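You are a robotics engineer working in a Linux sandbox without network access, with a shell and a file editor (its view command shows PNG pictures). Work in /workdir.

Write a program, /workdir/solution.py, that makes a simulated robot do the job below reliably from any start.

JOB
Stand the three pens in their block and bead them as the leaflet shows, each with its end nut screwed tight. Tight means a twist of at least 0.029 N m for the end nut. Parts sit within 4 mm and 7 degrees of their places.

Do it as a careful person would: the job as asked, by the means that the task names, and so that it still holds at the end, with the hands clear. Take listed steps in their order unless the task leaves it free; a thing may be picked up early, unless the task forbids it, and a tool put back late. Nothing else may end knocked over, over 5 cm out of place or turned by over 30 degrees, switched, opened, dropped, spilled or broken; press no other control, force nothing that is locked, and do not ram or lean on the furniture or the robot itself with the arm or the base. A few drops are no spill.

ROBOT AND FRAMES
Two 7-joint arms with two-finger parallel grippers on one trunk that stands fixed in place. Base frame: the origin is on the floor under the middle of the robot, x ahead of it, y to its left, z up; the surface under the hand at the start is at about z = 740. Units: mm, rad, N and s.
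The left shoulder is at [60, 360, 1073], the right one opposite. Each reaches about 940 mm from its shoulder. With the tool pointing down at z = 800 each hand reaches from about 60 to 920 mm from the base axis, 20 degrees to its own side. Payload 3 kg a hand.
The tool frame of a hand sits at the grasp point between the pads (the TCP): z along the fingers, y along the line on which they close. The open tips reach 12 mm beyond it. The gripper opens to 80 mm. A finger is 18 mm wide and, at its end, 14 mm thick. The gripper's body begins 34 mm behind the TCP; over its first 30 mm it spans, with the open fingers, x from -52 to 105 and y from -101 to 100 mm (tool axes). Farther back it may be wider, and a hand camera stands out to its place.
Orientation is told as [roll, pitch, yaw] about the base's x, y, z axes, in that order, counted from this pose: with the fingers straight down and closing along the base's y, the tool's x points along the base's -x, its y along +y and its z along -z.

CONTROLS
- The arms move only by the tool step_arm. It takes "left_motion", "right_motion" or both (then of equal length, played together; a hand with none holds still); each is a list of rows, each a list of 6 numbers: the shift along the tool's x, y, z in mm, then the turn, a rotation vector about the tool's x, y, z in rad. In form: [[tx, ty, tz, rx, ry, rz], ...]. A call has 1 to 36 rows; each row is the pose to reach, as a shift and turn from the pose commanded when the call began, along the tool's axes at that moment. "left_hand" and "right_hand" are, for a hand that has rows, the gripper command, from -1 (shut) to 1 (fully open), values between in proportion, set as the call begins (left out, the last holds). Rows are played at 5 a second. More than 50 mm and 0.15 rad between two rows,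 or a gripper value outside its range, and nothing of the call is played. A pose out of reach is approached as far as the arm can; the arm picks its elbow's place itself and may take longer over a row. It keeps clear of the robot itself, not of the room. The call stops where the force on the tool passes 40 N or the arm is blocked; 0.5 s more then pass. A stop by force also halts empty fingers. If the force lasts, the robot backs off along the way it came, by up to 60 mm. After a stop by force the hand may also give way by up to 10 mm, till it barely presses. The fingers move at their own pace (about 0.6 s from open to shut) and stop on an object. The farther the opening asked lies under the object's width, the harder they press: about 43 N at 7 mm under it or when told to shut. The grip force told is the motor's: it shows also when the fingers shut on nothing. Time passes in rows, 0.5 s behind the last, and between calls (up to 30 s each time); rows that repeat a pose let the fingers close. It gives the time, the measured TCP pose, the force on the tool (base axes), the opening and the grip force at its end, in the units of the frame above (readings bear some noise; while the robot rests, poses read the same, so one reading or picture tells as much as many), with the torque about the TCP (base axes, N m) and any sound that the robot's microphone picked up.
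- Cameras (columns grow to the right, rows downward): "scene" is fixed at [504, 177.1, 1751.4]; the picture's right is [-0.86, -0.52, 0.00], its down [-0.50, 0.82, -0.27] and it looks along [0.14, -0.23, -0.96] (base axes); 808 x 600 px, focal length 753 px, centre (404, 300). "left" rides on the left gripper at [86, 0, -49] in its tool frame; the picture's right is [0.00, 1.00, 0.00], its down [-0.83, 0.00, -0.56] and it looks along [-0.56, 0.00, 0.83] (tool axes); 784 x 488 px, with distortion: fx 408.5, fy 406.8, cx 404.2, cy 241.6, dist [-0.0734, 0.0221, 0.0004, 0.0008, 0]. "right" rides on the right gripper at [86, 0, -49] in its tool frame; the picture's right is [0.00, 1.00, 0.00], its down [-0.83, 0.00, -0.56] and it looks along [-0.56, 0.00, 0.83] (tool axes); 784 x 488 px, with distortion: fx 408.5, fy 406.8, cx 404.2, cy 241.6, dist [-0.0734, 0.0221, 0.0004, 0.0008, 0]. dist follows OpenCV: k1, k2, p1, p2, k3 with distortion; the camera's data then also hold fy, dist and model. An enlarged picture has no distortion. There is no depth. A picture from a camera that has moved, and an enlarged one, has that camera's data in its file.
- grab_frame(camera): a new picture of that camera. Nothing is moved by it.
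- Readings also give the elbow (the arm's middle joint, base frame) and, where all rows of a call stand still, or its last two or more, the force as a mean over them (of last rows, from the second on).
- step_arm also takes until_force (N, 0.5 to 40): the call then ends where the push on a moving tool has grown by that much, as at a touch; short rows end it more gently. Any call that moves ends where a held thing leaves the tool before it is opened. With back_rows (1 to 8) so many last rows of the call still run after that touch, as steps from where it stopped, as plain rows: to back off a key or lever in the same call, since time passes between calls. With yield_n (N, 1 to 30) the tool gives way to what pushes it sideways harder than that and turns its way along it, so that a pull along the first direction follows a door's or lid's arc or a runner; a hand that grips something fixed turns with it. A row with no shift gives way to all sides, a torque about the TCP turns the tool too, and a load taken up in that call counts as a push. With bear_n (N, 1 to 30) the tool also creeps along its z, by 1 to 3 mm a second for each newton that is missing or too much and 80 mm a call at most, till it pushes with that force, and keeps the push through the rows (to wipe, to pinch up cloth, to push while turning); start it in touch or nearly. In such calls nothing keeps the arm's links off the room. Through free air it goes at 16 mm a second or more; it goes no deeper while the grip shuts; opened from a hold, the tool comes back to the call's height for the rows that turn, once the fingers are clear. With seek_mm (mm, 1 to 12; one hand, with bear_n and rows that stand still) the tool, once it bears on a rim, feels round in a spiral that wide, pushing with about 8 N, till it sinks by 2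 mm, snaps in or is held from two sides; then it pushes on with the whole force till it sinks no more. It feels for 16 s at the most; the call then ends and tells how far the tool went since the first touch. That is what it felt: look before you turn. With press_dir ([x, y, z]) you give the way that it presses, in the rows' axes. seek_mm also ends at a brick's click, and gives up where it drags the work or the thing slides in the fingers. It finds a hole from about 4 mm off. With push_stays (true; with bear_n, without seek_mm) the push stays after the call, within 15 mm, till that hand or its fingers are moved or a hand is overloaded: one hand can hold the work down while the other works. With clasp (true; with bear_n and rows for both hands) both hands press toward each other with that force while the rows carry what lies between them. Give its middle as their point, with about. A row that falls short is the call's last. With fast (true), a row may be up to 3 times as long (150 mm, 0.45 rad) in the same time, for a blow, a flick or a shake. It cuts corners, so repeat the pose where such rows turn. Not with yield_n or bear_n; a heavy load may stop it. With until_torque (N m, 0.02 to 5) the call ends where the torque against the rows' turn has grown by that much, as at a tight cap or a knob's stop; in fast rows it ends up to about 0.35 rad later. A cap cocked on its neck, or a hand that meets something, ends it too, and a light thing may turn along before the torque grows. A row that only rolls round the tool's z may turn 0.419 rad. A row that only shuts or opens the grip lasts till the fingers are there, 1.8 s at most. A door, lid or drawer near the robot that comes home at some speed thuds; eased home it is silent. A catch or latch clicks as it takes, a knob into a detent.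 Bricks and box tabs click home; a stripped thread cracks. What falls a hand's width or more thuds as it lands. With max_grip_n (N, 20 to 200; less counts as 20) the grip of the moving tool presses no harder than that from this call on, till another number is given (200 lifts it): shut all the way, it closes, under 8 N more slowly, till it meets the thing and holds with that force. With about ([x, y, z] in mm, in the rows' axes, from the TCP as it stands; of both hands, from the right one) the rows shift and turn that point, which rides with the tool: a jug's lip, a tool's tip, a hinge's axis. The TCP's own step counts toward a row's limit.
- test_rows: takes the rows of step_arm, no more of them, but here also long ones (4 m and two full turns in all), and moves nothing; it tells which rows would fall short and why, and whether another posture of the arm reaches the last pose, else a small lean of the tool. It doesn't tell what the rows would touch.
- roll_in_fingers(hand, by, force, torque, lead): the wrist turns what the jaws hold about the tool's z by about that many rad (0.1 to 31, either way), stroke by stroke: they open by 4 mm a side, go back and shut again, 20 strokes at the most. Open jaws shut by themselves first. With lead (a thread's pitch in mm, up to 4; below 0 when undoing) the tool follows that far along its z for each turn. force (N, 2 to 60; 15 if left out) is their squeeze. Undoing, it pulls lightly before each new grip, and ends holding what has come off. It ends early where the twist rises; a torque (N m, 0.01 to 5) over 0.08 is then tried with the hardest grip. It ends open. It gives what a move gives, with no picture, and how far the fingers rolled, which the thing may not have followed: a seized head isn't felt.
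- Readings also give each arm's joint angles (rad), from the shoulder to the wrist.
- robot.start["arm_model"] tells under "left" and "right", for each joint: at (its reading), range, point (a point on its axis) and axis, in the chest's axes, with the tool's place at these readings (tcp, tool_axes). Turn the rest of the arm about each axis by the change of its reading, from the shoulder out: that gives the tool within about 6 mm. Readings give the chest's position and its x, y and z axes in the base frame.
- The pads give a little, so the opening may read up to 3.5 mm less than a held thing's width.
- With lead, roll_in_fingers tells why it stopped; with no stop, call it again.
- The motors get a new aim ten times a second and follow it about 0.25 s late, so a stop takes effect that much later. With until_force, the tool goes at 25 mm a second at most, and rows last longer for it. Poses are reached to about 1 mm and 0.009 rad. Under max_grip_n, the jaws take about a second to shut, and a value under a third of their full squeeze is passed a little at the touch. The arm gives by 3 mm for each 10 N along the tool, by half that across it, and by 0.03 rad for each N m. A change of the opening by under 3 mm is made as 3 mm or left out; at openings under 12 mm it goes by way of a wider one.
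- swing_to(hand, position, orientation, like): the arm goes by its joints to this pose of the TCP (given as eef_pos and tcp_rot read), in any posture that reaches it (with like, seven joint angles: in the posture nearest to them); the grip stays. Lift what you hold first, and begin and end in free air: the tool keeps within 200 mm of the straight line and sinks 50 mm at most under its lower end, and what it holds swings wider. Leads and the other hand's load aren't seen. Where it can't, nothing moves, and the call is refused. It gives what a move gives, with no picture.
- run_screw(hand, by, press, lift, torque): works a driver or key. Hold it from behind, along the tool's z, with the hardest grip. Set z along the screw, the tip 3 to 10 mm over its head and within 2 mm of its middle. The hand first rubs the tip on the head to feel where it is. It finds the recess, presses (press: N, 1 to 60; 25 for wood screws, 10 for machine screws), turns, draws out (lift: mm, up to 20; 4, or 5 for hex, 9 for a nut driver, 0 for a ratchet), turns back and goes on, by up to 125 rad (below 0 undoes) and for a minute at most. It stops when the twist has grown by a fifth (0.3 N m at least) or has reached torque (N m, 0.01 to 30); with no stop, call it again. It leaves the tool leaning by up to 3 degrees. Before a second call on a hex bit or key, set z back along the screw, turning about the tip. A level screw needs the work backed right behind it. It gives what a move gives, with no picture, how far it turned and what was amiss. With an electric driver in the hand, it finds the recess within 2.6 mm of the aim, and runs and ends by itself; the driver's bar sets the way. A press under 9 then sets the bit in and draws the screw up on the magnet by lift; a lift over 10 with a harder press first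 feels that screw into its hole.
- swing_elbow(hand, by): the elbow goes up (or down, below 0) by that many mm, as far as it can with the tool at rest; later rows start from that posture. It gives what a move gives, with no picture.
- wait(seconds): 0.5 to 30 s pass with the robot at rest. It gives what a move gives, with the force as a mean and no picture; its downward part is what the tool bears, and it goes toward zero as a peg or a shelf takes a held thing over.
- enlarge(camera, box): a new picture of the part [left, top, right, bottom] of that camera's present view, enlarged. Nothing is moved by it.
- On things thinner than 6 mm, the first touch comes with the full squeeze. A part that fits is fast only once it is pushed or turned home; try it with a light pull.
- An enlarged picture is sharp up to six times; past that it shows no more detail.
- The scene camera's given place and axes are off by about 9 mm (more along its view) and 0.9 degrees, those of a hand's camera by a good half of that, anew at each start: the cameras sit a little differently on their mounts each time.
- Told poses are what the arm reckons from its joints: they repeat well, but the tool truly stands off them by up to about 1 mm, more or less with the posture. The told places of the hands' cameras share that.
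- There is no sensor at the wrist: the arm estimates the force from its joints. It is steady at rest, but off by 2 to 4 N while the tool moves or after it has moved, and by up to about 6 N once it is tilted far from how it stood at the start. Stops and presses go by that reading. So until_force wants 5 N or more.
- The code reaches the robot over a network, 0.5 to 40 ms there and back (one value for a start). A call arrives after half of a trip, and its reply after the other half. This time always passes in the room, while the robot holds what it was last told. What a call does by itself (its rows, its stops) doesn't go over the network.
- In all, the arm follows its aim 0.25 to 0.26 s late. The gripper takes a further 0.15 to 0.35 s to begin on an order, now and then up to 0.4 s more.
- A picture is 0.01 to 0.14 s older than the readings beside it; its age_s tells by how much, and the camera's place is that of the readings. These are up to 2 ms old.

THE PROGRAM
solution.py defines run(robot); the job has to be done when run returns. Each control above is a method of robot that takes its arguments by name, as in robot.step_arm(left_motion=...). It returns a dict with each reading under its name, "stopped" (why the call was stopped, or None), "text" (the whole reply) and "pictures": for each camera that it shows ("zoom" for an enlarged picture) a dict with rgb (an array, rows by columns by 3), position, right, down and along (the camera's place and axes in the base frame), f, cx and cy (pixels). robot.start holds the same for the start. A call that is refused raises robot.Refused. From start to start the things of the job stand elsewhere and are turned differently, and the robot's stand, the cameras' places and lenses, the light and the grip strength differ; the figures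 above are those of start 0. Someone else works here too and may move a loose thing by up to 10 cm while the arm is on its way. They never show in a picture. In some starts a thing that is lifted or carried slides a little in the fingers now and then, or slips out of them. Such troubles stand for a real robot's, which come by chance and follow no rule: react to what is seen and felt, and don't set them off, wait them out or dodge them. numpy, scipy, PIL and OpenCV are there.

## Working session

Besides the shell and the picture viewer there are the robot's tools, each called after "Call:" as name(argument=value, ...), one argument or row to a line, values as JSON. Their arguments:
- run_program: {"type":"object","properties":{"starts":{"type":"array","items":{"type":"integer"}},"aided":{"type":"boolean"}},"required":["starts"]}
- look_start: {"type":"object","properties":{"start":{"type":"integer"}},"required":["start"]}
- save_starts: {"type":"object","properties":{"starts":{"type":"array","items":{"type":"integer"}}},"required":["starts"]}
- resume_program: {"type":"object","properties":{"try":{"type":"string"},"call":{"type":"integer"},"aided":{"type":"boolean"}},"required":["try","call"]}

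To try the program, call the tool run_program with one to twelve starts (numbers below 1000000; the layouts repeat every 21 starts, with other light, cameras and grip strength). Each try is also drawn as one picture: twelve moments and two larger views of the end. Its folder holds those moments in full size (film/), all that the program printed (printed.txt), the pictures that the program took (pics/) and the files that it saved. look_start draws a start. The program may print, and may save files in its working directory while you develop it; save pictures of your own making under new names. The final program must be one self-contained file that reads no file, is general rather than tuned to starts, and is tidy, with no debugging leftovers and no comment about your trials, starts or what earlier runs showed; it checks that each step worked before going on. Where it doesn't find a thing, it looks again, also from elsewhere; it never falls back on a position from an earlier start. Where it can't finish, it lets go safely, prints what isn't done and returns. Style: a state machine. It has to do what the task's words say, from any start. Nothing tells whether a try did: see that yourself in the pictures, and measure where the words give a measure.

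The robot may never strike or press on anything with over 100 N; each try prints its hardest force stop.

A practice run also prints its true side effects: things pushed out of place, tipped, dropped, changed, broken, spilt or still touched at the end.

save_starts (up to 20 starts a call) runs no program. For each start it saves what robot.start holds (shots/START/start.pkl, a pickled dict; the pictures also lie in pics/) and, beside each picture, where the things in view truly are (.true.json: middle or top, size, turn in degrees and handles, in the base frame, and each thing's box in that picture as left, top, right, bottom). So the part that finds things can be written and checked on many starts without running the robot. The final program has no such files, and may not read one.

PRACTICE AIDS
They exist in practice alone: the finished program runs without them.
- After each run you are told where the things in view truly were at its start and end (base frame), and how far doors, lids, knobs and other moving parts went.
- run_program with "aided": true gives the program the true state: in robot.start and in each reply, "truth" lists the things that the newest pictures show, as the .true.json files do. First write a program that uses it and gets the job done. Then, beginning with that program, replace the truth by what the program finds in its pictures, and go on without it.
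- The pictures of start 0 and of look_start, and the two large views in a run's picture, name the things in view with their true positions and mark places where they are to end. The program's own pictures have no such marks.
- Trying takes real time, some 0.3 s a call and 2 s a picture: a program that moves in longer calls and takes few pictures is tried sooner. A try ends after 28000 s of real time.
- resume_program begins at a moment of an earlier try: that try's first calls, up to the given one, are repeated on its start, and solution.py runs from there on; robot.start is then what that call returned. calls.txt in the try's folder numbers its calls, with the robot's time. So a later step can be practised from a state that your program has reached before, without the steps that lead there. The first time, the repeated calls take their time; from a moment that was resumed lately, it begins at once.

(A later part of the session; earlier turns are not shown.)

```bash
cd /workdir; cat src/f_table.py
```

```text
# ------------------------------------------------------------------------ the things and the room around them

PATTERN = {"pink": ("white round", "red diamond", "yellow round"),     # from left to right, seen from the label
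           "teal": ("blue barrel", "white diamond", "green round"),
           "black": ("orange round", "purple barrel", "pink diamond")}
WIDTH = {"round": 21.6, "diamond": 22.4, "barrel": 17.4, "nut": 13.0, "pen": 11.0, "rod": 2.0, "block": 64.0}
OPENING = {"round": 30.0, "diamond": 31.0, "barrel": 28.0, "nut": 23.0, "pen": 27.0, "rod": 13.0, "block": 80.0}
HALF_HEIGHT = {"round": 10.0, "diamond": 10.0, "barrel": 10.0, "nut": 8.0}
GRIP_HEIGHT = {"pen": 57.0, "block": 36.0}
LEAST_TILT, MOST_TILT = -25.0, 45.0                 # beyond these the hand's body meets the table before the fingers
HOLD_HEIGHT, STANDBY, THREAD_DEPTH, INSERT_DEPTH = 69.0, 75.0, 24.0, 30.0
WIDE_BASE, NARROW_BASE, HOVER, LIFT = 60.0, 45.0, 55.0, 30.0
REACH = 740.0                                       # from the shoulder, seen from above, for work at ease
TURN_Z = 870.0                                      # the TCP's height while a pen is turned upright
PRISING_ROLL = 0.187                                # lifts one finger over a peg while the other is down on the board
DRIFT, DRAW = 5.0, 25.0                             # how far the block may creep, and how far it is drawn off a part
LEFTMOST = 135.0                                    # for a pen beyond this y the arms get in each other's way


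def sheet_of_balls(size, radius):
    """Rows of x, y, z and radius that cover the top of a slab."""
    x, y = (np.linspace(radius - side / 2, side / 2 - radius, int(side / 8) + 1) for side in size[:2])
    return np.insert(cuboid(x, y, (size[2] - radius,)), 3, radius, axis=1)


def string_of_balls(start, end, radius):
    return np.insert(cuboid((0,), (0,), np.linspace(start, end, int((end - start) / 5) + 1)), 3, radius, axis=1)


def cluster_of_balls(places, offsets, radius):
    return np.insert((places[:, None] + offsets).reshape(-1, 3), 3, radius, axis=1)


BALLS = {
    "block": sheet_of_balls(BLOCK_SIZE, 3),
    "board": np.vstack([sheet_of_balls(BOARD_SIZE, 3), cluster_of_balls(PEGS, np.outer((11, 15.5), UP), 2)]),
    "cradle": np.vstack([sheet_of_balls(CRADLE_SIZE, 3),
                         cluster_of_balls(SUPPORTS, cuboid((-9, -3, 3, 9), (-1.5, 1.5), (10, 17)), 3.5)]),
    "round": string_of_balls(0, 0, 11), "diamond": string_of_balls(0, 0, 11.3), "barrel": string_of_balls(-3, 3, 9),
    "nut": string_of_balls(-3, 2, 7), "pen": np.vstack([string_of_balls(4, 78, 5.5), string_of_balls(82, 147, 1.5)]),
    "beaded pen": np.vstack([string_of_balls(40, 80, 7), string_of_balls(90, 135, 14), string_of_balls(145, 148, 7)]),
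}


def balls_of(kind, p, R):
    return np.c_[BALLS[kind][:, :3] @ R.T + p, BALLS[kind][:, 3]]


def hand_boxes(opening):
    """Low and high corners, in the tool frame, of the finger tips, the fingers, the hand's body and its camera."""
    tips, fingers = opening / 2 + 15, opening / 2 + 26
    return np.array([[[-9, -tips, -6], [9, tips, 12]], [[-11, -fingers, -34], [11, fingers, -6]],
                     [[-52, -101, -100], [55, 101, -34]], [[55, -45, -100], [105, 45, -34]]])


def hand_depth(R):
    """How far the hand's lowest point lies under the TCP."""
    return (hand_boxes(20) * -R[2]).max(axis=1).sum(axis=1).max()


def clearance(p, R, opening, balls):
    """The least gap between the hand and any of the balls."""
    boxes, near = hand_boxes(opening), balls[norm(balls[:, :3] - p) < 220]
    beyond = np.abs(((near[:, :3] - p) @ R)[:, None] - boxes.mean(axis=1)) - np.ptp(boxes, axis=1) / 2
    return (norm(np.maximum(beyond, 0)) + np.minimum(beyond.max(axis=-1), 0) - near[:, 3:]).min(initial=50.0)


def reachable(arm, p, R, balls, stretched=False):
    """Whether the arm has an easy posture for a pose, with its links clear of the table and of the balls."""
    posture, strain = arm.posture(p, R, stretched)
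    if strain > 6 or posture[12] < TABLE + 70:
        return False
    if any(norm(p[:2] - q[:2]) < 25 and norm(turn_between(R, Q)) < 0.3 for q, Q in arm.shunned):
        return False
    gaps = [distance_to_line(balls[:, :3], start, end) - balls[:, 3] for start, end in arm.links(p, R, posture)]
    return np.min(gaps, initial=np.inf) > (54 if stretched else 64)


def fits(arm, p, R, opening, balls, margin):
    return clearance(p, R, opening, balls) > margin and reachable(arm, p, R, balls)


def low_way(arm, course, balls, levels):
    """The poses that take a loaded hand along a course, climbing to a higher level only where it must; or None."""
    last = course[0]
    way = [(at_height(last[0], levels[0]), last[1])]
    for (p, R), (q, Q) in zip(course, course[1:]):
        for place, axes in poses_between((p, R), (q, Q), int(norm(q - p) / 30) + 4):
            step = next((k for k, z in enumerate(levels) if fits(arm, at_height(place, z), axes, 40, balls, 15)), None)
            if step is None:
                return None
            if step:
                way += [(at_height(last[0], z), last[1]) for z in (levels[0], levels[step])]
            levels, last = levels[step:], (place, axes)
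        way.append((at_height(q, levels[0]), Q))
    return way


def in_sight(target, p, R, balls):
    """Whether the camera of a hand at a pose has a free view of a target."""
    tall = balls[(norm(balls[:, :2] - target[:2]) > 16) & (balls[:, 2] + balls[:, 3] > target[2] + 14)]
    return (distance_to_line(tall[:, :3], target, p + R @ CAMERA_PLACE) > tall[:, 3] + 8).all()


def holds(arm, width):
    """Whether the shut fingers are about a width apart."""
    return -4.5 < arm.width - width < 5


def gap_on_table(first, second):
    """The least gap between two sets of balls, seen from above."""
    return (norm(first[:, None, :2] - second[:, :2]) - first[:, 3:] - second[:, 3]).min(initial=np.inf)


def room_at(spot, balls):
    return gap_on_table(np.r_[spot, 0][None], balls)


class Thing:
    """Something on the table. Its place is None while it has to be looked for."""

    def __init__(self, colour, kind):
        self.colour, self.kind = colour, kind
        self.p, self.R = None, np.eye(3)
        self.placed, self.moves = False, 0
        self.leeway = 0                             # how far the fingers may nudge its neighbours to get at it
        self.real = self                            # in a copy made for planning: the thing that it stands for

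    def __str__(self):
        return f"{self.colour} {self.kind}" + " bead" * (self.kind in ("round", "diamond", "barrel"))

    @property
    def axis(self):
        return self.R[:, 2]

    @property
    def upright(self):
        return self.axis[2] > 0.99

    def point(self, height):
        return self.p + height * self.axis

    @property
    def anchor(self):
        """The point at which it is best gripped."""
        return self.point(GRIP_HEIGHT.get(self.kind, 0))

    def span_at(self, point):
        """How wide it is at a point, and how far the fingers open to take it there."""
        kind = "rod" if self.kind == "pen" and (point - self.p) @ self.axis > BARREL_END else self.kind
        return WIDTH[kind], OPENING[kind]

    def covers(self, point, size):
        """Whether points lie over a rectangle of a size around it."""
        if self.p is None:
            return np.zeros(point.shape[:-1], bool)
        return (np.abs((point[..., :2] - self.p[:2]) @ self.R[:2, :2]) < size[:2] / 2).all(axis=-1)

    def balls(self):
        return balls_of(self.kind, self.p, self.R)

    def settled(self, p, R, standing):
        """A copy of it, for planning, as it comes to rest on the table after it is let go in a pose."""
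        twin = copy.copy(self)
        twin.p = at_height(p, TABLE + (HALF_HEIGHT[self.kind] if standing else WIDTH[self.kind] / 2))
        twin.R = np.eye(3) if standing else pointing(heading(azimuth_of(R[:, 2]))) if self.kind == "nut" else R
        return twin


class Part(Thing):
    """A bead or nut, which belongs at a certain height on a certain pen."""

    def __init__(self, name, pen, layer):
        super().__init__(*name.split())
        self.pen, self.layer = pen, layer
        self.release = max(SEATS[layer] + 1.5, PEN_LENGTH - THREAD_DEPTH)


class Pen(Thing):
    def __init__(self, colour, slot):
        super().__init__(colour, "pen")
        self.slot, self.tight = slot, False
        self.parts = [Part(name, self, layer) for layer, name in enumerate(PATTERN[colour] + ("steel nut",))]

    def shape(self, count, pieces=5):
        """The topmost pieces of the standing pen with so many parts on it."""
        solids = [lathe([(5.5, HOLE_DEPTH + 1), (5.5, BARREL_END)])]
        solids += [SHAPES[part.kind].solids[0] + seat * UP for part, seat in zip(self.parts[:count], SEATS)]
        solids += [rod(SEATS[count] - 10)] if count < 4 else []
        return Shape(solids[-pieces:], step=0.8)


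class Grasp:
    """A way to hold a thing: the tool's pose when it is taken, and the thing's pose in the tool frame."""

    def __init__(self, arm, thing, p, R):
        self.arm, self.thing, self.p, self.R = arm, thing, p, R
        self.offset, self.axes = (thing.p - p) @ R, R.T @ thing.R
        self.width, self.opening = thing.span_at(p)
        self.bias = np.zeros(3)                     # how far the camera misplaces the thing in the hand

    @property
    def shape(self):
        """What the hand's camera sees of the held thing; None where it sees too little."""
        if self.thing.kind == "pen":
            return SHAPES["collar"] if 40 < -self.offset @ self.axes[:, 2] < 71 and self.axes[0, 2] > 0 else None
        return SHAPES[self.thing.kind] if isinstance(self.thing, Part) else None

    @property
    def place(self):
        """Where the held thing is now."""
        return self.arm.p + self.arm.R @ self.offset

    @property
    def upright_tilt(self):
        """The tool's tilt at which the thing stands upright."""
        return np.degrees(np.arctan2(self.axes[0, 2], -self.axes[2, 2]))

    @property
    def righting_tilt(self):
        """The tilt for setting the thing on the table so that a bead or nut stands and a pen lies level, or None."""
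        tilt = self.upright_tilt - 90 * (self.thing.kind == "pen")
        tilt = tilt if self.thing.kind == "nut" else wrapped(2 * tilt - 20) / 2 + 10
        allowed = np.clip(tilt, LEAST_TILT, MOST_TILT)
        return allowed if abs(tilt - allowed) < 24 and abs(self.axes[1, 2]) < 0.2 else None

    def pose(self, p, azimuth):
        """The tool's pose that holds the thing upright at p."""
        R = tool(azimuth, self.upright_tilt)
        return p - R @ self.offset, R

    def viewing_pose(self, seat, azimuth):
        """The tool's pose, with the thing upright, in which the camera sees a standing pen past the fingers."""
        R = tool(azimuth, self.upright_tilt)
        return seat + PEN_LENGTH * UP - R @ (5, 0, 41), R


class Table:
    """What is known about the table and the things on it, and plans for handling them."""

    def __init__(self, left, right):
        self.left, self.right = left, right
        self.block, self.board, self.cradle = Thing("pen", "block"), Thing("bead", "board"), Thing("pen", "cradle")
        self.pens = [Pen(colour, slot) for slot, colour in enumerate(PATTERN, -1)]
        self.parts = [pen.parts[layer] for layer in range(4) for pen in self.pens]
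        self.inside = np.zeros(GRID.shape[:2])      # distance from the table's edge
        self.free = self.inside > 0                 # where nothing has been found yet
        self.leaflet = np.zeros((0, 4))
        self.site = None                            # the block's pose for the work

    def loose(self, things):
        return [thing for thing in things if not thing.placed and thing.p is not None]

    def seat(self, pen, site=None):
        """Where a pen's tip stands in the block."""
        p, R = site or (self.block.p, self.block.R)
        return p + pen.slot * HOLE_PITCH * R[:, 0] + PEN_SEAT * UP

    def approach(self, site=None):
        """The azimuth square to the block that leads away from the robot."""
        across = (site or (self.block.p, self.block.R))[1][:, 1]
        return azimuth_of(across * np.sign(across[0]))

    def obstacles(self, *skipped, site=None, leeway=0, drift=0):
        """Balls for all that is on the table; with a site, as it will be once the pens stand in the block there."""
        things = self.loose([self.board, self.cradle] + self.parts + self.pens + [self.block] * (site is None))
        balls = [self.leaflet] + [thing.balls() - [0, 0, 0, leeway * (thing is not self.block)]
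                                  for thing in things if thing not in skipped]
        stand = [balls_of("block", *site)] if site and self.block not in skipped else []
        stand += [balls_of("beaded pen", self.seat(pen, site), np.eye(3)) for pen in self.pens
                  if (site or pen.placed) and pen not in skipped]
        return np.vstack(balls + [piece + [0, 0, 0, drift] for piece in stand])

    def floor_under(self, point):
        """The height of what a thing rests on: the table, the board or the cradle."""
        for tray, size in ((self.board, BOARD_SIZE), (self.cradle, CRADLE_SIZE)):
            if tray.covers(point, size + 2) and point[2] > TABLE + size[2] + 3:
                return TABLE + size[2]
        return TABLE

    def other(self, arm):
        return self.right if arm is self.left else self.left

    def arms_for(self, point):
        return (self.left, self.right) if point[1] > 0 else (self.right, self.left)

    def vantage(self, target, distance, tilts, azimuths=None):
        """An arm and a pose from which it sees a target, freely if that can be, with room to step to both sides."""
        balls = self.obstacles()
        for freely, arm in itertools.product((True, False), self.arms_for(target)):
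            easiest = azimuth_of(target - arm.shoulder) + 180 + np.r_[0, -40, 40, -80, 80, -130, 130, 180]
            for azimuth, tilt in itertools.product(azimuths or easiest, tilts):
                R = tool(azimuth, tilt)
                p = arm.aim(target, R, distance)
                if all((in_sight(target, side, R, balls) or not freely) and fits(arm, side, R, 80, balls, 12)
                       for side in (p - WIDE_BASE * R[:, 1], p + WIDE_BASE * R[:, 1])):
                    return arm, p, R
        raise OutOfSight(f"no arm can look at {np.round(target)}")

    def ways(self, thing):
        """Points, azimuths and tilts at which a thing can be gripped, each with a cost."""
        anchor, azimuth, tipped = thing.anchor, azimuth_of(thing.axis), np.degrees(np.arccos(min(thing.axis[2], 1)))
        if thing.kind == "block":
            return [(anchor, azimuth_of(thing.R[:, 0]) + turned, 0, 0) for turned in (0, 180)]
        if thing.kind == "pen":
            best = 0 if anchor[2] < self.floor_under(anchor) + 7.5 else -12     # square fingers get lower
< truncated lines 309-321 >

    def spare_ways(self, thing):
        """Ways that serve only to put a thing elsewhere: the block by an end, a pen by any part of it and, with the
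        finger tips, a bead or nut that is far away or close beside the block."""
        if thing.kind == "block":
            ends = [azimuth_of(thing.R[:, 0]) + turned for turned in (0, 180)]
            return [(thing.anchor - off * heading(azimuth), azimuth, tilt, off / 10 + tilt / 10) for azimuth in ends
                    for off, tilt in ((45, 0), (45, 16), (75, 0), (75, 16), (75, 32), (92, 32), (92, 45))]
        if thing.kind == "pen":
            azimuth, slope = azimuth_of(thing.axis), np.degrees(np.arcsin(thing.axis[2]))
            points = [(thing.point(height), abs(height - 50) / 40) for height in (24, 34, 44, 54, 64, 76)]
            points += [(thing.point(height) + raised * UP, 2 + height / 100 + raised / 4)
                       for height in (96, 110, 124, 138) for raised in (0, 7)]
            return [(point, azimuth + 90 - 90 * way, way * slope + tilt, cost + abs(tilt) / 8)
                    for point, cost in points for way in (1, -1) for tilt in (0, -18, 18, 32)]
        ways = [(azimuth_of(thing.p - arm.shoulder) + turned, tilt, short, abs(turned) / 20)
                for arm in (self.left, self.right) for turned in range(-48, 49, 12)
                for tilt in (24, 34, 40, 45) for short in (0, 2.5, 4.5)]
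        ways += [(self.approach() + side + turned, tilt, short, 1 + abs(turned) / 20) for side in (0, 90, 180, 270)
                 for turned in range(-20, 21, 5) for tilt in (LEAST_TILT, -16) for short in (0, 2.5, 4.5, 6.5)]
        return [(thing.p - np.sign(tilt) * short * heading(azimuth), azimuth, tilt, short + cost)
                for azimuth, tilt, short, cost in ways]

    def grasps(self, thing, site=None, spare=False):
        """The grasps that are within reach and clear of all else, also on the way down, the best first."""
        around, found = self.obstacles(thing.real, site=site, leeway=thing.leeway, drift=DRIFT * bool(site)), []
        for anchor, azimuth, tilt, cost in self.spare_ways(thing) if spare else self.ways(thing):
            R, floor, (width, opening) = tool(azimuth, tilt), self.floor_under(anchor), thing.span_at(anchor)
            lift = max(floor + 1.5 + hand_depth(R) - anchor[2], 0)
            p = anchor + lift * (UP - np.tan(np.radians(tilt / 2)) * heading(azimuth))
            between = np.abs((around[:, :3] - p) @ R[:, 1]) + around[:, 3] < width / 2
            between &= norm(around[:, :3] - anchor) <= 25
            balls = around[(around[:, 2] + around[:, 3] > floor + 0.5) & ~between]
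            gap = clearance(p, R, opening, balls)
            if gap > 0.5 and lift < 11:
                cost += 12 / min(gap, 12) + 6 * (not in_sight(anchor, p + HOVER * UP, R, balls))
                for rank, arm in enumerate(self.arms_for(anchor) if spare or thing.kind != "pen" else [self.left]):
                    twist = abs(wrapped(azimuth - azimuth_of(anchor - arm.shoulder) - 180))
                    found.append((cost + rank / 2 + twist / 180, Grasp(arm, thing, p, R), balls))
        for _, grasp, balls in sorted(found, key=lambda item: item[0]):
            if (all(reachable(grasp.arm, grasp.p + z * UP, grasp.R, balls, spare and not z) for z in (0, 170))
                    and all(clearance(grasp.p + z * UP, grasp.R, grasp.opening, balls) > 0 for z in range(5, 100, 5))):
                yield grasp

    def turning_poses(self, grasp):
        """Poses that turn a held pen upright, low over the most open place; none where there is no room."""
        arm, balls = grasp.arm, self.obstacles(grasp.thing)

        def openness(spot):
            rooms = self.inside[cell_of(spot)], room_at(spot, balls), REACH + 80 - norm((spot - arm.shoulder)[:2])
            return min(*rooms, 120) - norm(spot - arm.p) / 20

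        for spot in sorted(cuboid(range(620, 821, 20), range(100, 521, 20), (TURN_Z,)), key=openness, reverse=True):
            azimuth = azimuth_of(spot - arm.shoulder) + 40          # askew, so that the wrist turns over smoothly
            poses = [(spot, tool(azimuth, grasp.upright_tilt - lean)) for lean in (90, 45, 0)]
            if all(fits(arm, p, R, 40, balls, 30) for p, R in poses):
                return poses
        return []

    def under_hand(self, grasp, p, R):
        """The other parts that a grasping hand would meet in a pose."""
        others = [part for part in self.loose(self.parts) if part is not grasp.thing.real]
        return [part for part in others if clearance(p, R, grasp.opening, part.balls()) < 0.5]

    def blocking(self, part):
        """The parts that have to make way before a hand can get at a part."""
        twin = copy.copy(part)
        twin.leeway = 30
        grasp = next(itertools.chain(self.grasps(twin), self.grasps(twin, spare=True)), None)
        return self.under_hand(grasp, grasp.p, grasp.R) if grasp else []

    def behind_block(self, part):
        """Whether a part lies close behind the block while that has room to be drawn toward the robot."""
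        block, away = self.block.balls(), heading(self.approach())
        return (gap_on_table(part.balls(), block) < DRAW and (part.p - self.block.p) @ away > 0
                and min(self.inside[cell_of(ball[:3] - DRAW * away)] for ball in block) > 5)

    def threading_azimuth(self, grasp, site=None):
        """An azimuth in which the held part can be taken over its pen's rod and down along it, or None."""
        part = grasp.thing
        seat, balls = self.seat(part.pen, site), self.obstacles(part.pen, site=site)
        easiest = azimuth_of(seat - grasp.arm.shoulder) + 180
        for turned in sorted(range(-165, 181, 15), key=abs):
            p, R = grasp.pose(seat + part.release * UP, easiest + turned)
            above = grasp.viewing_pose(seat, easiest + turned)[0]
            stations = [p] + [above + side * NARROW_BASE * R[:, 1] for side in (-1, 1)]
            if all(fits(grasp.arm, station, R, 40, balls, 4) for station in stations):
                return easiest + turned
        return None

    def threading_grasp(self, part, site=None):
        """A grasp with which a part can go straight onto its pen, or None."""
        tried = set()
        for grasp in self.grasps(part, site) if part.upright else ():
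            manner = (grasp.arm, round(grasp.upright_tilt))
            if manner not in tried and self.threading_azimuth(grasp, site) is not None:
                return grasp
            tried.add(manner)
        return None

    def handy(self, thing):
        """Whether a thing lies so that the next step with it can be done."""
        if thing.upright:
            return self.threading_grasp(thing, self.site) is not None
        grasp = next(self.grasps(thing), None)
        return grasp is not None and grasp.righting_tilt is not None

    def setting_down(self, grasp, site=None):
        """The tool's pose that sets a held thing down on a free and handy spot, upright if that can be; or None."""
        thing, arm, balls = grasp.thing, grasp.arm, self.obstacles(grasp.thing)
        if thing.kind == "block":
            p, R = site or self.site
            poses = [grasp.pose(p, attitude(R @ grasp.axes.T)[0] + turned) for turned in (0, 180)]
            return next((pose for pose in poses if fits(arm, *pose, 80, balls, 1)), None)
        tilt = attitude(grasp.R)[1] if grasp.righting_tilt is None else grasp.righting_tilt
        standing = grasp.righting_tilt is not None and thing.kind != "pen"
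        hull = np.vstack(SHAPES[thing.kind].solids) @ grasp.axes.T + grasp.offset
        taken = np.vstack([self.obstacles(thing, site=self.site), balls])
        spots = cuboid(range(585, 820, 20), range(-440, 460, 20), (TABLE + PEN_SEAT,))
        row = np.array([self.seat(pen, self.site) for pen in self.pens[::2]])
        behind = row - 90 * heading(self.approach(self.site))       # where the left hand will be
        spots = spots[(distance_to_line(spots, *row) > 80) & (distance_to_line(spots, *behind) > 130)]
        spots = spots[norm(spots[:, :2] - arm.shoulder[:2]) < REACH]
        spots = spots[[self.inside[cell_of(spot)] > 42 and room_at(spot, taken) > 38 for spot in spots]]
        spots = spots[np.argsort(norm(spots - grasp.p) + 0.5 * np.abs(spots[:, 0] - 660))]
        while len(spots):
            for turned in sorted(range(-150, 181, 30), key=abs):
                R = tool(attitude(grasp.R)[0] + turned, tilt)
                p = at_height(spots[0], TABLE + max(hand_depth(R) + 1.0, 0.4 - (hull @ R[2]).min()))
                twin = thing.settled(p + R @ grasp.offset, R @ grasp.axes, standing)
                rooms = gap_on_table(twin.balls(), balls), min(self.inside[cell_of(ball)] for ball in twin.balls()) - 10
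                if min(rooms) > 20 and fits(arm, p, R, grasp.opening, balls, 5):
                    if self.handy(twin):
                        return p, R
                    if standing:
                        break
            spots = spots[norm(spots - spots[0]) > 50]
        return None

    def moving_grasp(self, thing, site=None):
        """A grasp with which a thing can be put in a better place, or None."""
        tried, spare = set(), () if thing is self.block else self.grasps(thing, spare=True)
        for grasp in itertools.chain(self.grasps(thing), spare):
            manner = (grasp.righting_tilt is not None, grasp.arm, attitude(grasp.R)[1].round())
            if not manner[0] and thing.moves and any(righting for righting, _, _ in tried):
                continue
            if (manner not in tried or thing.kind == "block") and self.setting_down(grasp, site) is not None:
                return grasp
            tried.add(manner)
        return None

    def dragging(self, grasp):
        """A shift that slides the block, held by an end, past as few parts as may be to where it can be lifted."""
        block, twin, fixed = self.block, copy.copy(self.block), self.obstacles(self.block, *self.parts)
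        found = []
        for length, azimuth in itertools.product(range(25, 151, 25), range(105, 256, 15)):
            shift = length * heading(azimuth)
            swept = np.vstack([balls_of("block", block.p + share * shift, block.R)[::2] for share in (0.3, 0.6, 1)])
            if gap_on_table(swept, fixed) > 2 and min(self.inside[cell_of(ball)] for ball in swept[::7]) > 12:
                pushed = sum(gap_on_table(swept, part.balls()) < 2 for part in self.loose(self.parts))
                found.append((length + 100 * pushed, shift))
        for _, shift in sorted(found, key=lambda item: item[0]):
            twin.p = block.p + shift - 12 * unit(shift)             # with some reach to spare
            if any(self.grasps(twin)) and fits(grasp.arm, grasp.p + shift, grasp.R, 80, fixed, 2):
                return shift
        return None

    def pegs_by(self, part):
        """The board's pegs at the height of their tops, the nearest to a part first."""
        pegs = self.board.p + PEGS @ self.board.R.T + PEG_TOP * UP
        return pegs[np.argsort(norm((pegs - part.p)[:, :2]))]

    def wedged(self, part):
        """Whether a part is a bead that is stuck on a peg beside its hole."""
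        return part.kind != "nut" and 2.5 < norm((self.pegs_by(part)[0] - part.p)[:2]) < 7.5

    def prising(self, bead):
        """An arm, a pose and a span with one finger at a wedged bead, over its peg, and the other behind the next."""
        own, *others = self.pegs_by(bead)
        brace = max((peg for peg in others if norm(peg - own) < 60), key=lambda peg: (peg - own) @ (bead.p - own))
        along = unit(at_height(brace - bead.p, 0))
        near, far = at_height(bead.p, own[2]) - WIDTH[bead.kind] / 2 * along, brace + 1.5 * along
        for arm, turned in itertools.product(self.arms_for(bead.p), (-90, 90)):
            R = turn(PRISING_ROLL * np.cross(UP, along)) @ tool(azimuth_of(along) + turned)
            p = (near + far) / 2 - 12 * R[:, 2]
            if fits(arm, p, R, norm(far - near) + 9, self.obstacles(bead, self.board), 0):
                return arm, p, R, norm(far - near)
        raise Setback(f"there is no way to free the {bead}")

    def from_the_right(self):
        """The pens in the order of their holes, from the robot's right."""
        return sorted(self.pens, key=lambda pen: self.seat(pen)[1])

    def next_to_tighten(self):
        return next(pen for pen in self.from_the_right() if not pen.tight)

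    def holding_pose(self, pen, site=None):
        """The left tool's pose for holding a standing pen by its barrel."""
        azimuth = self.approach(site)
        return self.seat(pen, site) + HOLD_HEIGHT * UP - 4 * heading(azimuth), tool(azimuth, 88)

    def suits(self, site, margin):
        """Whether all of the work can be done with the block at a site."""
        block = balls_of("block", *site)
        fixed = self.obstacles(self.block, *self.parts)
        if min(self.inside[cell_of(ball)] for ball in block[::7]) < 12 + margin or not -12 < self.approach(site) < 24:
            return False
        if gap_on_table(block[::3], fixed[::2]) < 6 + margin:
            return False
        for pen in self.pens:
            p, R = self.holding_pose(pen, site)
            top = self.seat(pen, site) + 160 * UP
            if top[1] > LEFTMOST - margin:
                return False
            beyond = top + (20 + margin) * heading(azimuth_of(top - self.right.shoulder))
            if not (all(fits(self.left, p - back * R[:, 2], R, 40, fixed, margin) for back in (0, STANDBY))
                    and fits(self.right, beyond, LEVEL, 40, fixed, 45)):
                return False
        if site[0] is not self.block.p and not self.moving_grasp(self.block, site):
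            return False
        return all(any(self.grasps(pen, site)) or not any(self.grasps(pen)) for pen in self.loose(self.pens))

    def choose_site(self):
        """The suitable pose of the block that needs the least rearranging, or None."""
        block, parts = self.block, np.array([at_height(part.p, TABLE) for part in self.loose(self.parts)])
        sites = [((block.p, block.R), 0.0, 2)]
        for x, y, azimuth in itertools.product(range(600, 740, 12), range(-190, 130, 12), (-8, 0, 8, 16, 22)):
            along = azimuth_of(block.R[:, 0]) + wrapped(2 * (azimuth + 90 - azimuth_of(block.R[:, 0]))) / 2
            sites.append(((np.array([x, y, TABLE]), turn(UP * np.radians(along))),
                          3 + abs(x - 650) / 35 + abs(y - 30) / 150 + abs(azimuth - 8) / 30, 10))

        def effort(item):
            (p, R), cost, _ = item
            near = distance_to_line(parts, p - HOLE_PITCH * R[:, 0], p + HOLE_PITCH * R[:, 0])
            return cost + np.clip((90 - near) / 30, 0, 1).sum()

        return next((site for site, _, margin in sorted(sites, key=effort) if self.suits(site, margin)), None)
```

```bash
cd /workdir; sed -n 305,323p src/f_table.py; sed -n 1,345p src/g_job.py
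```

```text
        if thing.kind == "block":
            return [(anchor, azimuth_of(thing.R[:, 0]) + turned, 0, 0) for turned in (0, 180)]
        if thing.kind == "pen":
            best = 0 if anchor[2] < self.floor_under(anchor) + 7.5 else -12     # square fingers get lower
            return [(anchor + shift * thing.axis, azimuth, 90 - tipped + tilt, abs(tilt - best) / 4 + abs(shift) / 2)
                    for shift in (0, -4, 4, -8, 8) for tilt in (-12, -6, 0, 5)]
        if thing.upright:
            return [(anchor, turned, tilt, abs(tilt) / 8)
                    for turned in range(0, 360, 15) for tilt in (0, 12, -12, 24, -24, 34)]
        ways = [(anchor, azimuth + turned, tilt, 20 + abs(tilt) / 8 + 3 * (turned % 90 > 0) + (turned % 180 > 0))
                for turned in range(0, 360, 15) for tilt in (0, 12, -12, 24, -24)]
        leans = [(0, tipped), (180, -tipped)] + [(0, tipped - 180), (180, 180 - tipped)] * (thing.kind != "nut")
        for tilt, (turned, lean) in itertools.product(range(int(LEAST_TILT), int(MOST_TILT) + 1, 5), leans):
            left_over = abs(tilt + lean - np.clip(tilt + lean, LEAST_TILT, MOST_TILT))
            if left_over < 23:
                ways.append((anchor, azimuth + turned, tilt, left_over / 4 + (abs(tilt) + abs(tilt + lean)) / 60))
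        return ways

    def spare_ways(self, thing):


# ----------------------------------------------------------------------------------------- the state machine

SURVEYS = ((640, 0, 10), (730, 50, 25), (560, -40, 0), (680, -20, 18))     # x, sideways shift and tilt of the hand
CALIBRATION = ((180, 0, 290, 110), (180, 0, 290, -110), (180, 25, 240, 0), (180, -20, 250, 0), (240, 0, 250, 60),
               (120, 0, 250, -60), (70, 10, 250, 50), (20, 30, 250, -50), (-70, 10, 250, 0))    # see calibrate
WOOD_TINT = np.array([1.0, 0.0, -1.0])
LEAFLET_SLOPE, LEAFLET_HEIGHT = 2.0, 220.0
AGREEMENT = {"round": 0.6, "diamond": 0.6, "barrel": 0.55, "nut": 0.48, "pen": 0.45, "block": 0.55, "stacked": 0.37}
MOST_SETBACKS, MOST_MOVES, MOST_LEEWAY = 12, 6, 9
STROKE, STROKES, STROKE_START, PITCH, TWIST = 4.8, 7, -3.35, 0.35, 0.05


class Job:
    """Each state is a method that does one step, checks it and returns the next state."""

    def __init__(self, robot):
        self.robot = robot
        self.left, self.right = self.arms = Arm(robot, "left"), Arm(robot, "right")
        self.table = Table(*self.arms)
        self.overview = []                          # the pictures of the latest survey
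        self.grasp, self.purpose = None, None       # what is being fetched, and the state that it is for
        self.board_seen = 0.0                       # how well the board showed before a part was taken off it
        self.setbacks, self.misses = 0, 0

    def run(self, state):
        while state:
            try:
                state = state()
            except (Setback, self.robot.Refused) as trouble:
                print(f"Setback in {state.__name__}: {trouble}")
                self.setbacks += 1
                state = self.recover if self.setbacks <= MOST_SETBACKS else self.finish

    # ------------------------------------------------------------------------------------------ looking

    def use(self, arm):
        """Gets the other arm out of the way."""
        self.table.other(arm).park()
        return arm

    def study(self, points, distance, margin, tilts=(0, 15, -12), azimuths=None):
        """Two close pictures of some points."""
        arm, p, R = self.table.vantage(np.atleast_2d(points).mean(axis=0), distance, tilts, azimuths)
        self.use(arm).travel(p - WIDE_BASE * R[:, 1], R)
        return arm.stereo(p, R, WIDE_BASE, points, margin)

    def fit_block(self, views):
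        block = self.table.block
        turns = [turn(UP * angle) @ block.R for angle in sorted(np.arange(-0.1, 0.11, 0.025), key=abs)]
        p, R, agreement = locate(SHAPES["block"], views, block.p, turns, (12, 12, 0), [3, 3, 3, 0, 0, 0.05])
        if agreement < AGREEMENT["block"]:
            raise Setback("the block is not where it was")
        block.p, block.R = p, R

    def measure_block(self):
        """Finds the block's exact pose and, while it is empty, which side has the label."""
        block, approach = self.table.block, self.table.approach()
        corners = block.p + SHAPES["block"].corners @ block.R.T
        views = self.study(corners, 290, 20, (0, -12, 10), (approach + 180, approach))
        self.fit_block(views)
        if not any(pen.placed for pen in self.table.pens):
            facing = np.sign((views[0].eye - block.p) @ block.R[:, 1])
            side = block.p + cuboid(range(-40, 41, 4), (32 * facing,), range(16, 31, 2)) @ block.R.T
            labelled = np.mean([coloured(view.colours(side), "pale") for view in views]) > 0.25
            if labelled == (facing > 0):
                block.R = turn(UP * np.pi) @ block.R

    def identify_parts(self, spot, wanted, sightings):
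        """Looks closely at a spot for one of some parts of a colour, and shares out all sightings among them anew."""
        try:
            views = self.study(spot, 270, 26)
        except OutOfSight:
            return
        sightings.append({})
        for kind in {part.kind for part in wanted}:
            p, R, agreement = recognise(kind, views, spot)
            hovers = (SHAPES[kind].solids[0] @ R[2]).min() + p[2] - self.table.floor_under(p) > 9
            if agreement > AGREEMENT[kind] and has_colour(views, p, wanted[0].colour) and not hovers:
                sightings[-1][kind] = (self.find_hole(views, p, R) if kind == "round" else (p, R)) + (agreement,)
        nothing = (None, np.eye(3), 0.0)
        choices = [[sighting.get(part.kind, nothing) for part, sighting in zip(wanted, order)]
                   for order in itertools.permutations(sightings + [{}] * len(wanted), len(wanted))]
        for part, pose in zip(wanted, max(choices, key=lambda poses: sum(pose[2] for pose in poses))):
            part.p, part.R = pose[:2]

    def search(self, parts, share_of, radius):
        """Keeps those parts that still show at their places, and looks closely at the other spots for the rest."""
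        table, tasks = self.table, []
        for colour in sorted({part.colour for part in parts}):
            alike = [part for part in parts if part.colour == colour]
            spots = find_spots(share_of(colour) * table.free, radius, 0.2)
            for part in table.loose(alike):
                others = [spot for spot in spots if norm(spot - part.p[:2]) > 10]
                part.p, spots = part.p if len(others) < len(spots) else None, others
            wanted, sightings = [part for part in alike if part.p is None], []
            tasks += [(max(rank + 1 - len(wanted), 0), -spot[1], spot, wanted, sightings)
                      for rank, spot in enumerate(spots)]
        for _, _, spot, wanted, sightings in sorted(tasks, key=lambda task: task[:2]):
            known = [part.p[:2] for part in table.loose(parts)]
            if any(part.p is None for part in wanted) and all(norm(spot - place) > 14 for place in known):
                self.identify_parts(at_height(spot, TABLE + 13), wanted, sightings)
        for part in table.loose(parts):
            table.free &= norm(GRID - part.p[:2]) > 15

    def find_hole(self, views, p, R):
        """The pose of a round bead, which is looked at from other sides till its hole is in plain view."""
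        for turned in (0, 90, 45):
            if max(abs(unit(view.eye - p) @ R[:, 2]) for view in views) > 0.55:
                break
            try:
                sides = azimuth_of(R[:, 2]) + turned + np.r_[0, 30, -30, 180, 150, -150]
                views = self.study(p, 230, 22, azimuths=list(sides))
            except OutOfSight:
                continue
            p, R, _ = recognise("round", views, p)
        return p, R

    def identify_pen(self, pen, centre, azimuth):
        """Looks closely at a pen whose barrel is about at a place, either way round; once handled, it may slope."""
        sides = 180 + wrapped(2 * azimuth) / 2 + np.r_[0, 180, 35, -35, 145, -145, 90, -90]    # best along the pen
        try:
            views = self.study(centre + np.outer((-105, 105), heading(azimuth)), 290, 15, azimuths=list(sides))
        except OutOfSight:
            return
        found, propped = [], pen.moves > 0 or self.misses > 0
        slopes, rise = (sorted(np.arange(-4, 5) * 0.12, key=abs), 10) if propped else ([0], 0)
        for way in (azimuth, azimuth + 180):
            turns = [pointing(heading(way + off) + slope * UP) for slope in slopes for off in (0, -2, 2, -4, 4, -7, 7)]
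            found.append(locate(SHAPES["pen"], views, centre + rise * UP - 50 * heading(way), turns,
                                (13 + rise / 2, 13 + rise / 2, 8 + rise), [3, 3, 4, 0.05, 0.05, 0.05]))
        p, R, agreement = max(found, key=lambda pose: pose[2])
        if agreement > AGREEMENT["pen"] and has_colour(views, p + 45 * R[:, 2], pen.colour):
            pen.p, pen.R = p, R

    def sight(self, pen, views, count, pieces):
        """Measures a standing pen by its topmost pieces and the hole that it leans in. Returns whether they show."""
        seat = self.table.seat(pen)
        p, R, agreement = locate(pen.shape(count, pieces), views, seat, LEANS, (7, 7, 2), [1, 1, 1, 0.015, 0.015, 0])
        if agreement > AGREEMENT["pen"]:
            top = p + PEN_LENGTH * R[:, 2]
            pen.R = pointing(unit(top - seat - HOLE_DEPTH * UP))
            pen.p = top - PEN_LENGTH * pen.axis
        return agreement > AGREEMENT["pen"]

    def shows_on(self, pen, layer, views):
        """Whether a pen's bead or nut shows in its place."""
        part, place = pen.parts[layer], pen.point(SEATS[layer])
        p, _, agreement = locate(SHAPES[part.kind], views, place, [pen.R], (4, 4, 3), [2, 2, 2, 0, 0, 0])
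        return agreement > AGREEMENT["stacked"] and has_colour(views, p, part.colour)

    def review(self, pen):
        """Looks from the side whether a pen stands in its hole and which of its parts are on it."""
        seat, approach = self.table.seat(pen), self.table.approach()
        views = self.study(seat + np.outer((45, 165), UP), 210, 15, (-25, -12),
                           [approach + turned for turned in (180, 215, 145, 0, 35, -35)])
        believed = sum(part.placed for part in pen.parts)
        counts = sorted(range(5), key=lambda count: abs(count - believed - 0.1))
        pen.placed = has_colour(views, seat + 66 * UP, pen.colour) and any(self.sight(pen, views, n, 5) for n in counts)
        for layer, part in enumerate(pen.parts):
            part.placed = pen.placed and self.shows_on(pen, layer, views)
        pen.tight &= pen.parts[3].placed

    def agreement_of(self, thing, arm):
        """How well the block or the board shows in its place."""
        return match(SHAPES[thing.kind], [arm.look()], thing.p, [thing.R], (3, 3, 0), 1.0)[2]

    def in_hand(self, grasp):
        """How far the held thing seems to have slid in the tool frame, its axes there, and the agreement."""
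        arm, shape = grasp.arm, grasp.shape
        p, R = grasp.place + arm.R @ grasp.bias, arm.R @ grasp.axes
        views = [arm.look(p + shape.corners @ R.T, 8)]
        spread = [2, 2, 2.6] if grasp.thing.kind == "pen" else [0.3, 0.3, 2.6]
        q, Q, agreement = locate(shape, views, p, [R], (0, 0, 7), np.r_[spread, 0.15 * np.abs(arm.R[:, 1])])
        return (q - p + (Q - R) @ shape.middle) @ arm.R, arm.R.T @ Q, agreement

    def check_hold(self, grasp):
        """Makes sure that the thing is still in the fingers, and notes where it has slid to."""
        self.check_width(grasp.arm, grasp.thing, grasp.width)
        if grasp.shape:
            slid, axes, agreement = self.in_hand(grasp)
            if agreement < AGREEMENT[grasp.thing.kind] - 0.15:
                raise Setback(f"the {grasp.thing} does not sit well in the fingers")
            if norm(slid) > 1.0:
                grasp.offset = grasp.offset + slid
            if norm(axes[:, 2] - grasp.axes[:, 2]) > 0.04:
                grasp.offset, grasp.axes = grasp.offset + (grasp.axes - axes) @ grasp.shape.middle, axes

    def check_width(self, arm, thing, width):
        if not holds(arm, width):
            raise Setback(f"the {thing} is not between the fingers")

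    # ------------------------------------------------------------------------------------------- moving

    def carry(self, grasp, p, R):
        """Takes a held thing to above or below a pose, as low as the way allows, so that it could not fall far."""
        arm, balls = grasp.arm, self.table.obstacles(grasp.thing)
        rises, ceiling = ((15, np.inf), SWING_Z) if is_level(R) else ((15, 60, np.inf), SAFE_Z)
        levels = [min(arm.p[2] + rise, ceiling) for rise in rises]
        courses = arm.courses(p, R) if is_level(R) == is_level(arm.R) else ()
        way = next(filter(None, (low_way(arm, course, balls, levels) for course in courses)), None)
        if way is None:
            arm.travel(at_height(p, SAFE_Z), R)
        stride = 60 if grasp.thing.kind == "pen" else np.inf        # a pen that slides may be left hanging by its rod
        for goal in way or ():
            for place, axes in poses_between((arm.p, arm.R), goal, int(norm(goal[0] - arm.p) / stride) + 2):
                if not arm.is_at(place, axes):
                    arm.go(place, axes, pace=22)
                self.check_width(arm, grasp.thing, grasp.width)

    def lower(self, grasp, p, R):
        """Carries the held thing to a pose, lowers it till it touches and lets it go."""
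        arm, thing = grasp.arm, grasp.thing
        if not arm.is_at(at_height(p, arm.p[2]), R):
            self.carry(grasp, p, R)
        arm.go(p + 14 * UP, R, until_force=20)
        arm.move(p, R, until_force=7, pace=3)
        thing.p, thing.R = grasp.place, arm.R @ grasp.axes
        self.let_go(arm)

    def put_back(self, arm):
        """Returns what a hand still carries to the place that it was taken from."""
        grasp = arm.load
        if grasp:
            arm.play(np.zeros((3, 6)))
            if holds(arm, grasp.width):
                R = grasp.R if isinstance(grasp.thing, Part) else grasp.thing.R @ grasp.axes.T
                self.lower(grasp, grasp.thing.p - R @ grasp.offset, R)
            grasp.thing.p, arm.load = None, None

    def put_down(self, arm):
        """Lowers what a hand carries onto whatever lies under it."""
        if arm.load:
            arm.move(at_height(arm.p, TABLE + 12), until_force=7, pace=5)

    def grip_barrel(self, pen):
        """The left hand grips a standing pen's barrel from the side and sets it upright."""
        left, seat, (p, R) = self.left, self.table.seat(pen), self.table.holding_pose(pen)
        standby = p - STANDBY * R[:, 2] + 25 * UP
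        if not is_level(left.R):
            self.use(left).travel(standby - 30 * R[:, 1], R)
        left.grip(30)
        views = left.stereo(standby, R, 30, seat + np.outer((40, 160), UP))
        if not self.sight(pen, views, sum(part.placed for part in pen.parts), 5):
            raise Setback(f"the {pen} is not where it was")
        lean, pivot = pointing(pen.axis), pen.point(HOLE_DEPTH - 10)
        upright = pivot + p - seat - (HOLE_DEPTH - 10) * UP
        leaning = pivot + lean @ (upright - pivot)
        left.go(leaning - 40 * R[:, 2], lean @ R)
        left.go(leaning, lean @ R, pace=10)
        left.settle(leaning)
        left.grip(0, max_grip_n=25)
        self.check_width(left, pen, WIDTH["pen"])
        left.go(upright, R, pace=1, rest=1)

    def slide_block(self, arm, shift):
        """Shifts a hand that holds the block along the table, lets go and checks that the block has followed."""
        block, start, arm.load = self.table.block, arm.p, None
        arm.move(start + shift, pace=2.5, rest=1, until_force=25)
        block.p = block.p + at_height(arm.p - start, 0)
        self.let_go(arm)
        self.measure_block()

    def let_go(self, arm):
        """Opens the fingers and takes them clear of what they held."""
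        opening = arm.load.opening if arm.load else min(arm.width + 14, 80)
        arm.load = None
        arm.grip(opening)
        if is_level(arm.R):
            arm.move(arm.p - STANDBY * heading(attitude(arm.R)[0]), pace=20)
        elif arm.p[2] < SAFE_Z:
            arm.move(at_height(arm.p, SAFE_Z + 5), rest=1)

    # ------------------------------------------------------------------------------------------- states

    def survey(self):
        """Pictures of the whole table; after a miss, from other places."""
        x, shift, tilt = SURVEYS[self.misses % len(SURVEYS)]
        self.overview = []
        for arm in (self.right, self.left):
            self.use(arm).grip(80)
            views = []
            for y in (380, 220, 60):
                arm.travel(arm.aloft(np.array([x, arm.sign * (y + shift), 1060.0]), tool(180, tilt)), tool(180, tilt))
                views.append(arm.look())
            arm.gains = balance(views)
            self.overview += views
        return self.find_fixtures

    def find_fixtures(self):
        """Finds the table's top, the leaflet, the block, the board and the cradle."""
        table, level = self.table, Chart(self.overview, TABLE + 4)
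        top = main_hull(level.share("table") > 0.5, 14)
        table.inside = depth_in(top)
        paper = main_hull(top & (level.share("white") > 0.5), 14)
        behind = CELL * np.cumsum(np.cumsum(paper, axis=0) > 0, axis=0)
        slope = np.dstack([GRID, TABLE + LEAFLET_SLOPE * behind, np.full_like(behind, 6)])[::3, ::6]
        table.leaflet = slope[(slope[..., 2] > TABLE) & (slope[..., 2] < TABLE + LEAFLET_HEIGHT)]
        table.free = top & (depth_in(~paper) > 14)
        dark, light = Chart(self.overview, TABLE + 32).share("dark wood"), level.share("light wood")
        free = table.free.copy()
        for thing, share, size in ((table.block, dark, BLOCK_SIZE), (table.board, light, BOARD_SIZE),
                                   (table.cradle, light, CRADLE_SIZE)):
            centre, azimuth, score = find_bar(share * free, *size[:2], 20)
            azimuth = azimuth_of(thing.R[:, 0]) + wrapped(2 * (azimuth - azimuth_of(thing.R[:, 0]))) / 2
            thing.p, thing.R = at_height(centre, TABLE) if score > 0.3 else None, turn(UP * np.radians(azimuth))
            free &= ~thing.covers(GRID, size + 20)
        if table.block.p is None or table.board.p is None:
            return self.miss("the block or the board")
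        return self.find_pens if self.left.calibrated and self.right.calibrated else self.calibrate

    def calibrate(self):
        """Finds how each camera sits on its hand, from pictures all around the block or the board."""
        for arm, thing in ((self.left, self.table.block), (self.right, self.table.board)):
            shape, views = SHAPES[thing.kind], []
            centre = thing.p + shape.middle
            for turned, tilt, distance, shift in CALIBRATION * (not arm.calibrated):
                R = tool(azimuth_of(centre - arm.shoulder) + turned, tilt)
                p = arm.aim(centre, R, distance) + shift * R[:, 1]
                if fits(arm, p, R, 80, self.table.obstacles(), 20):
                    self.use(arm).travel(p, R)
                    views.append(arm.look())
            if views:
                share = fit(shape, views, thing.p, thing.R, [10, 10, 1.5, 0, 0, 0.1], (16, 12, 8, 5, 3, 2, 1.4, 1, 1),
                            WOOD_TINT, calibrate=True)[2]
                arm.calibrated = share > 0.66
            if not arm.calibrated:
                arm.mount = np.zeros(7)
                raise Setback(f"the pictures of the {thing} do not agree")
        return self.find_fixtures

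    def find_pens(self):
        """Measures the board, the cradle and the block, and finds the pens."""
        table, chart = self.table, Chart(self.overview, TABLE + 14)
        for tray in table.loose([table.board, table.cradle]):
            tray.p, tray.R, _ = fit(SHAPES[tray.kind], self.overview, tray.p, tray.R, [5, 5, 0, 0, 0, 0.1],
                                    (8, 5, 3, 2), WOOD_TINT)
        self.measure_block()
        table.free &= (table.inside > 10) & ~table.block.covers(GRID, BLOCK_SIZE + 10)
        for pen in table.pens:
            if pen.moves:
                self.review(pen)
            if not pen.placed:
                centre, azimuth, score = find_bar(chart.share(pen.colour) * table.free, 62, 11, 12)
```

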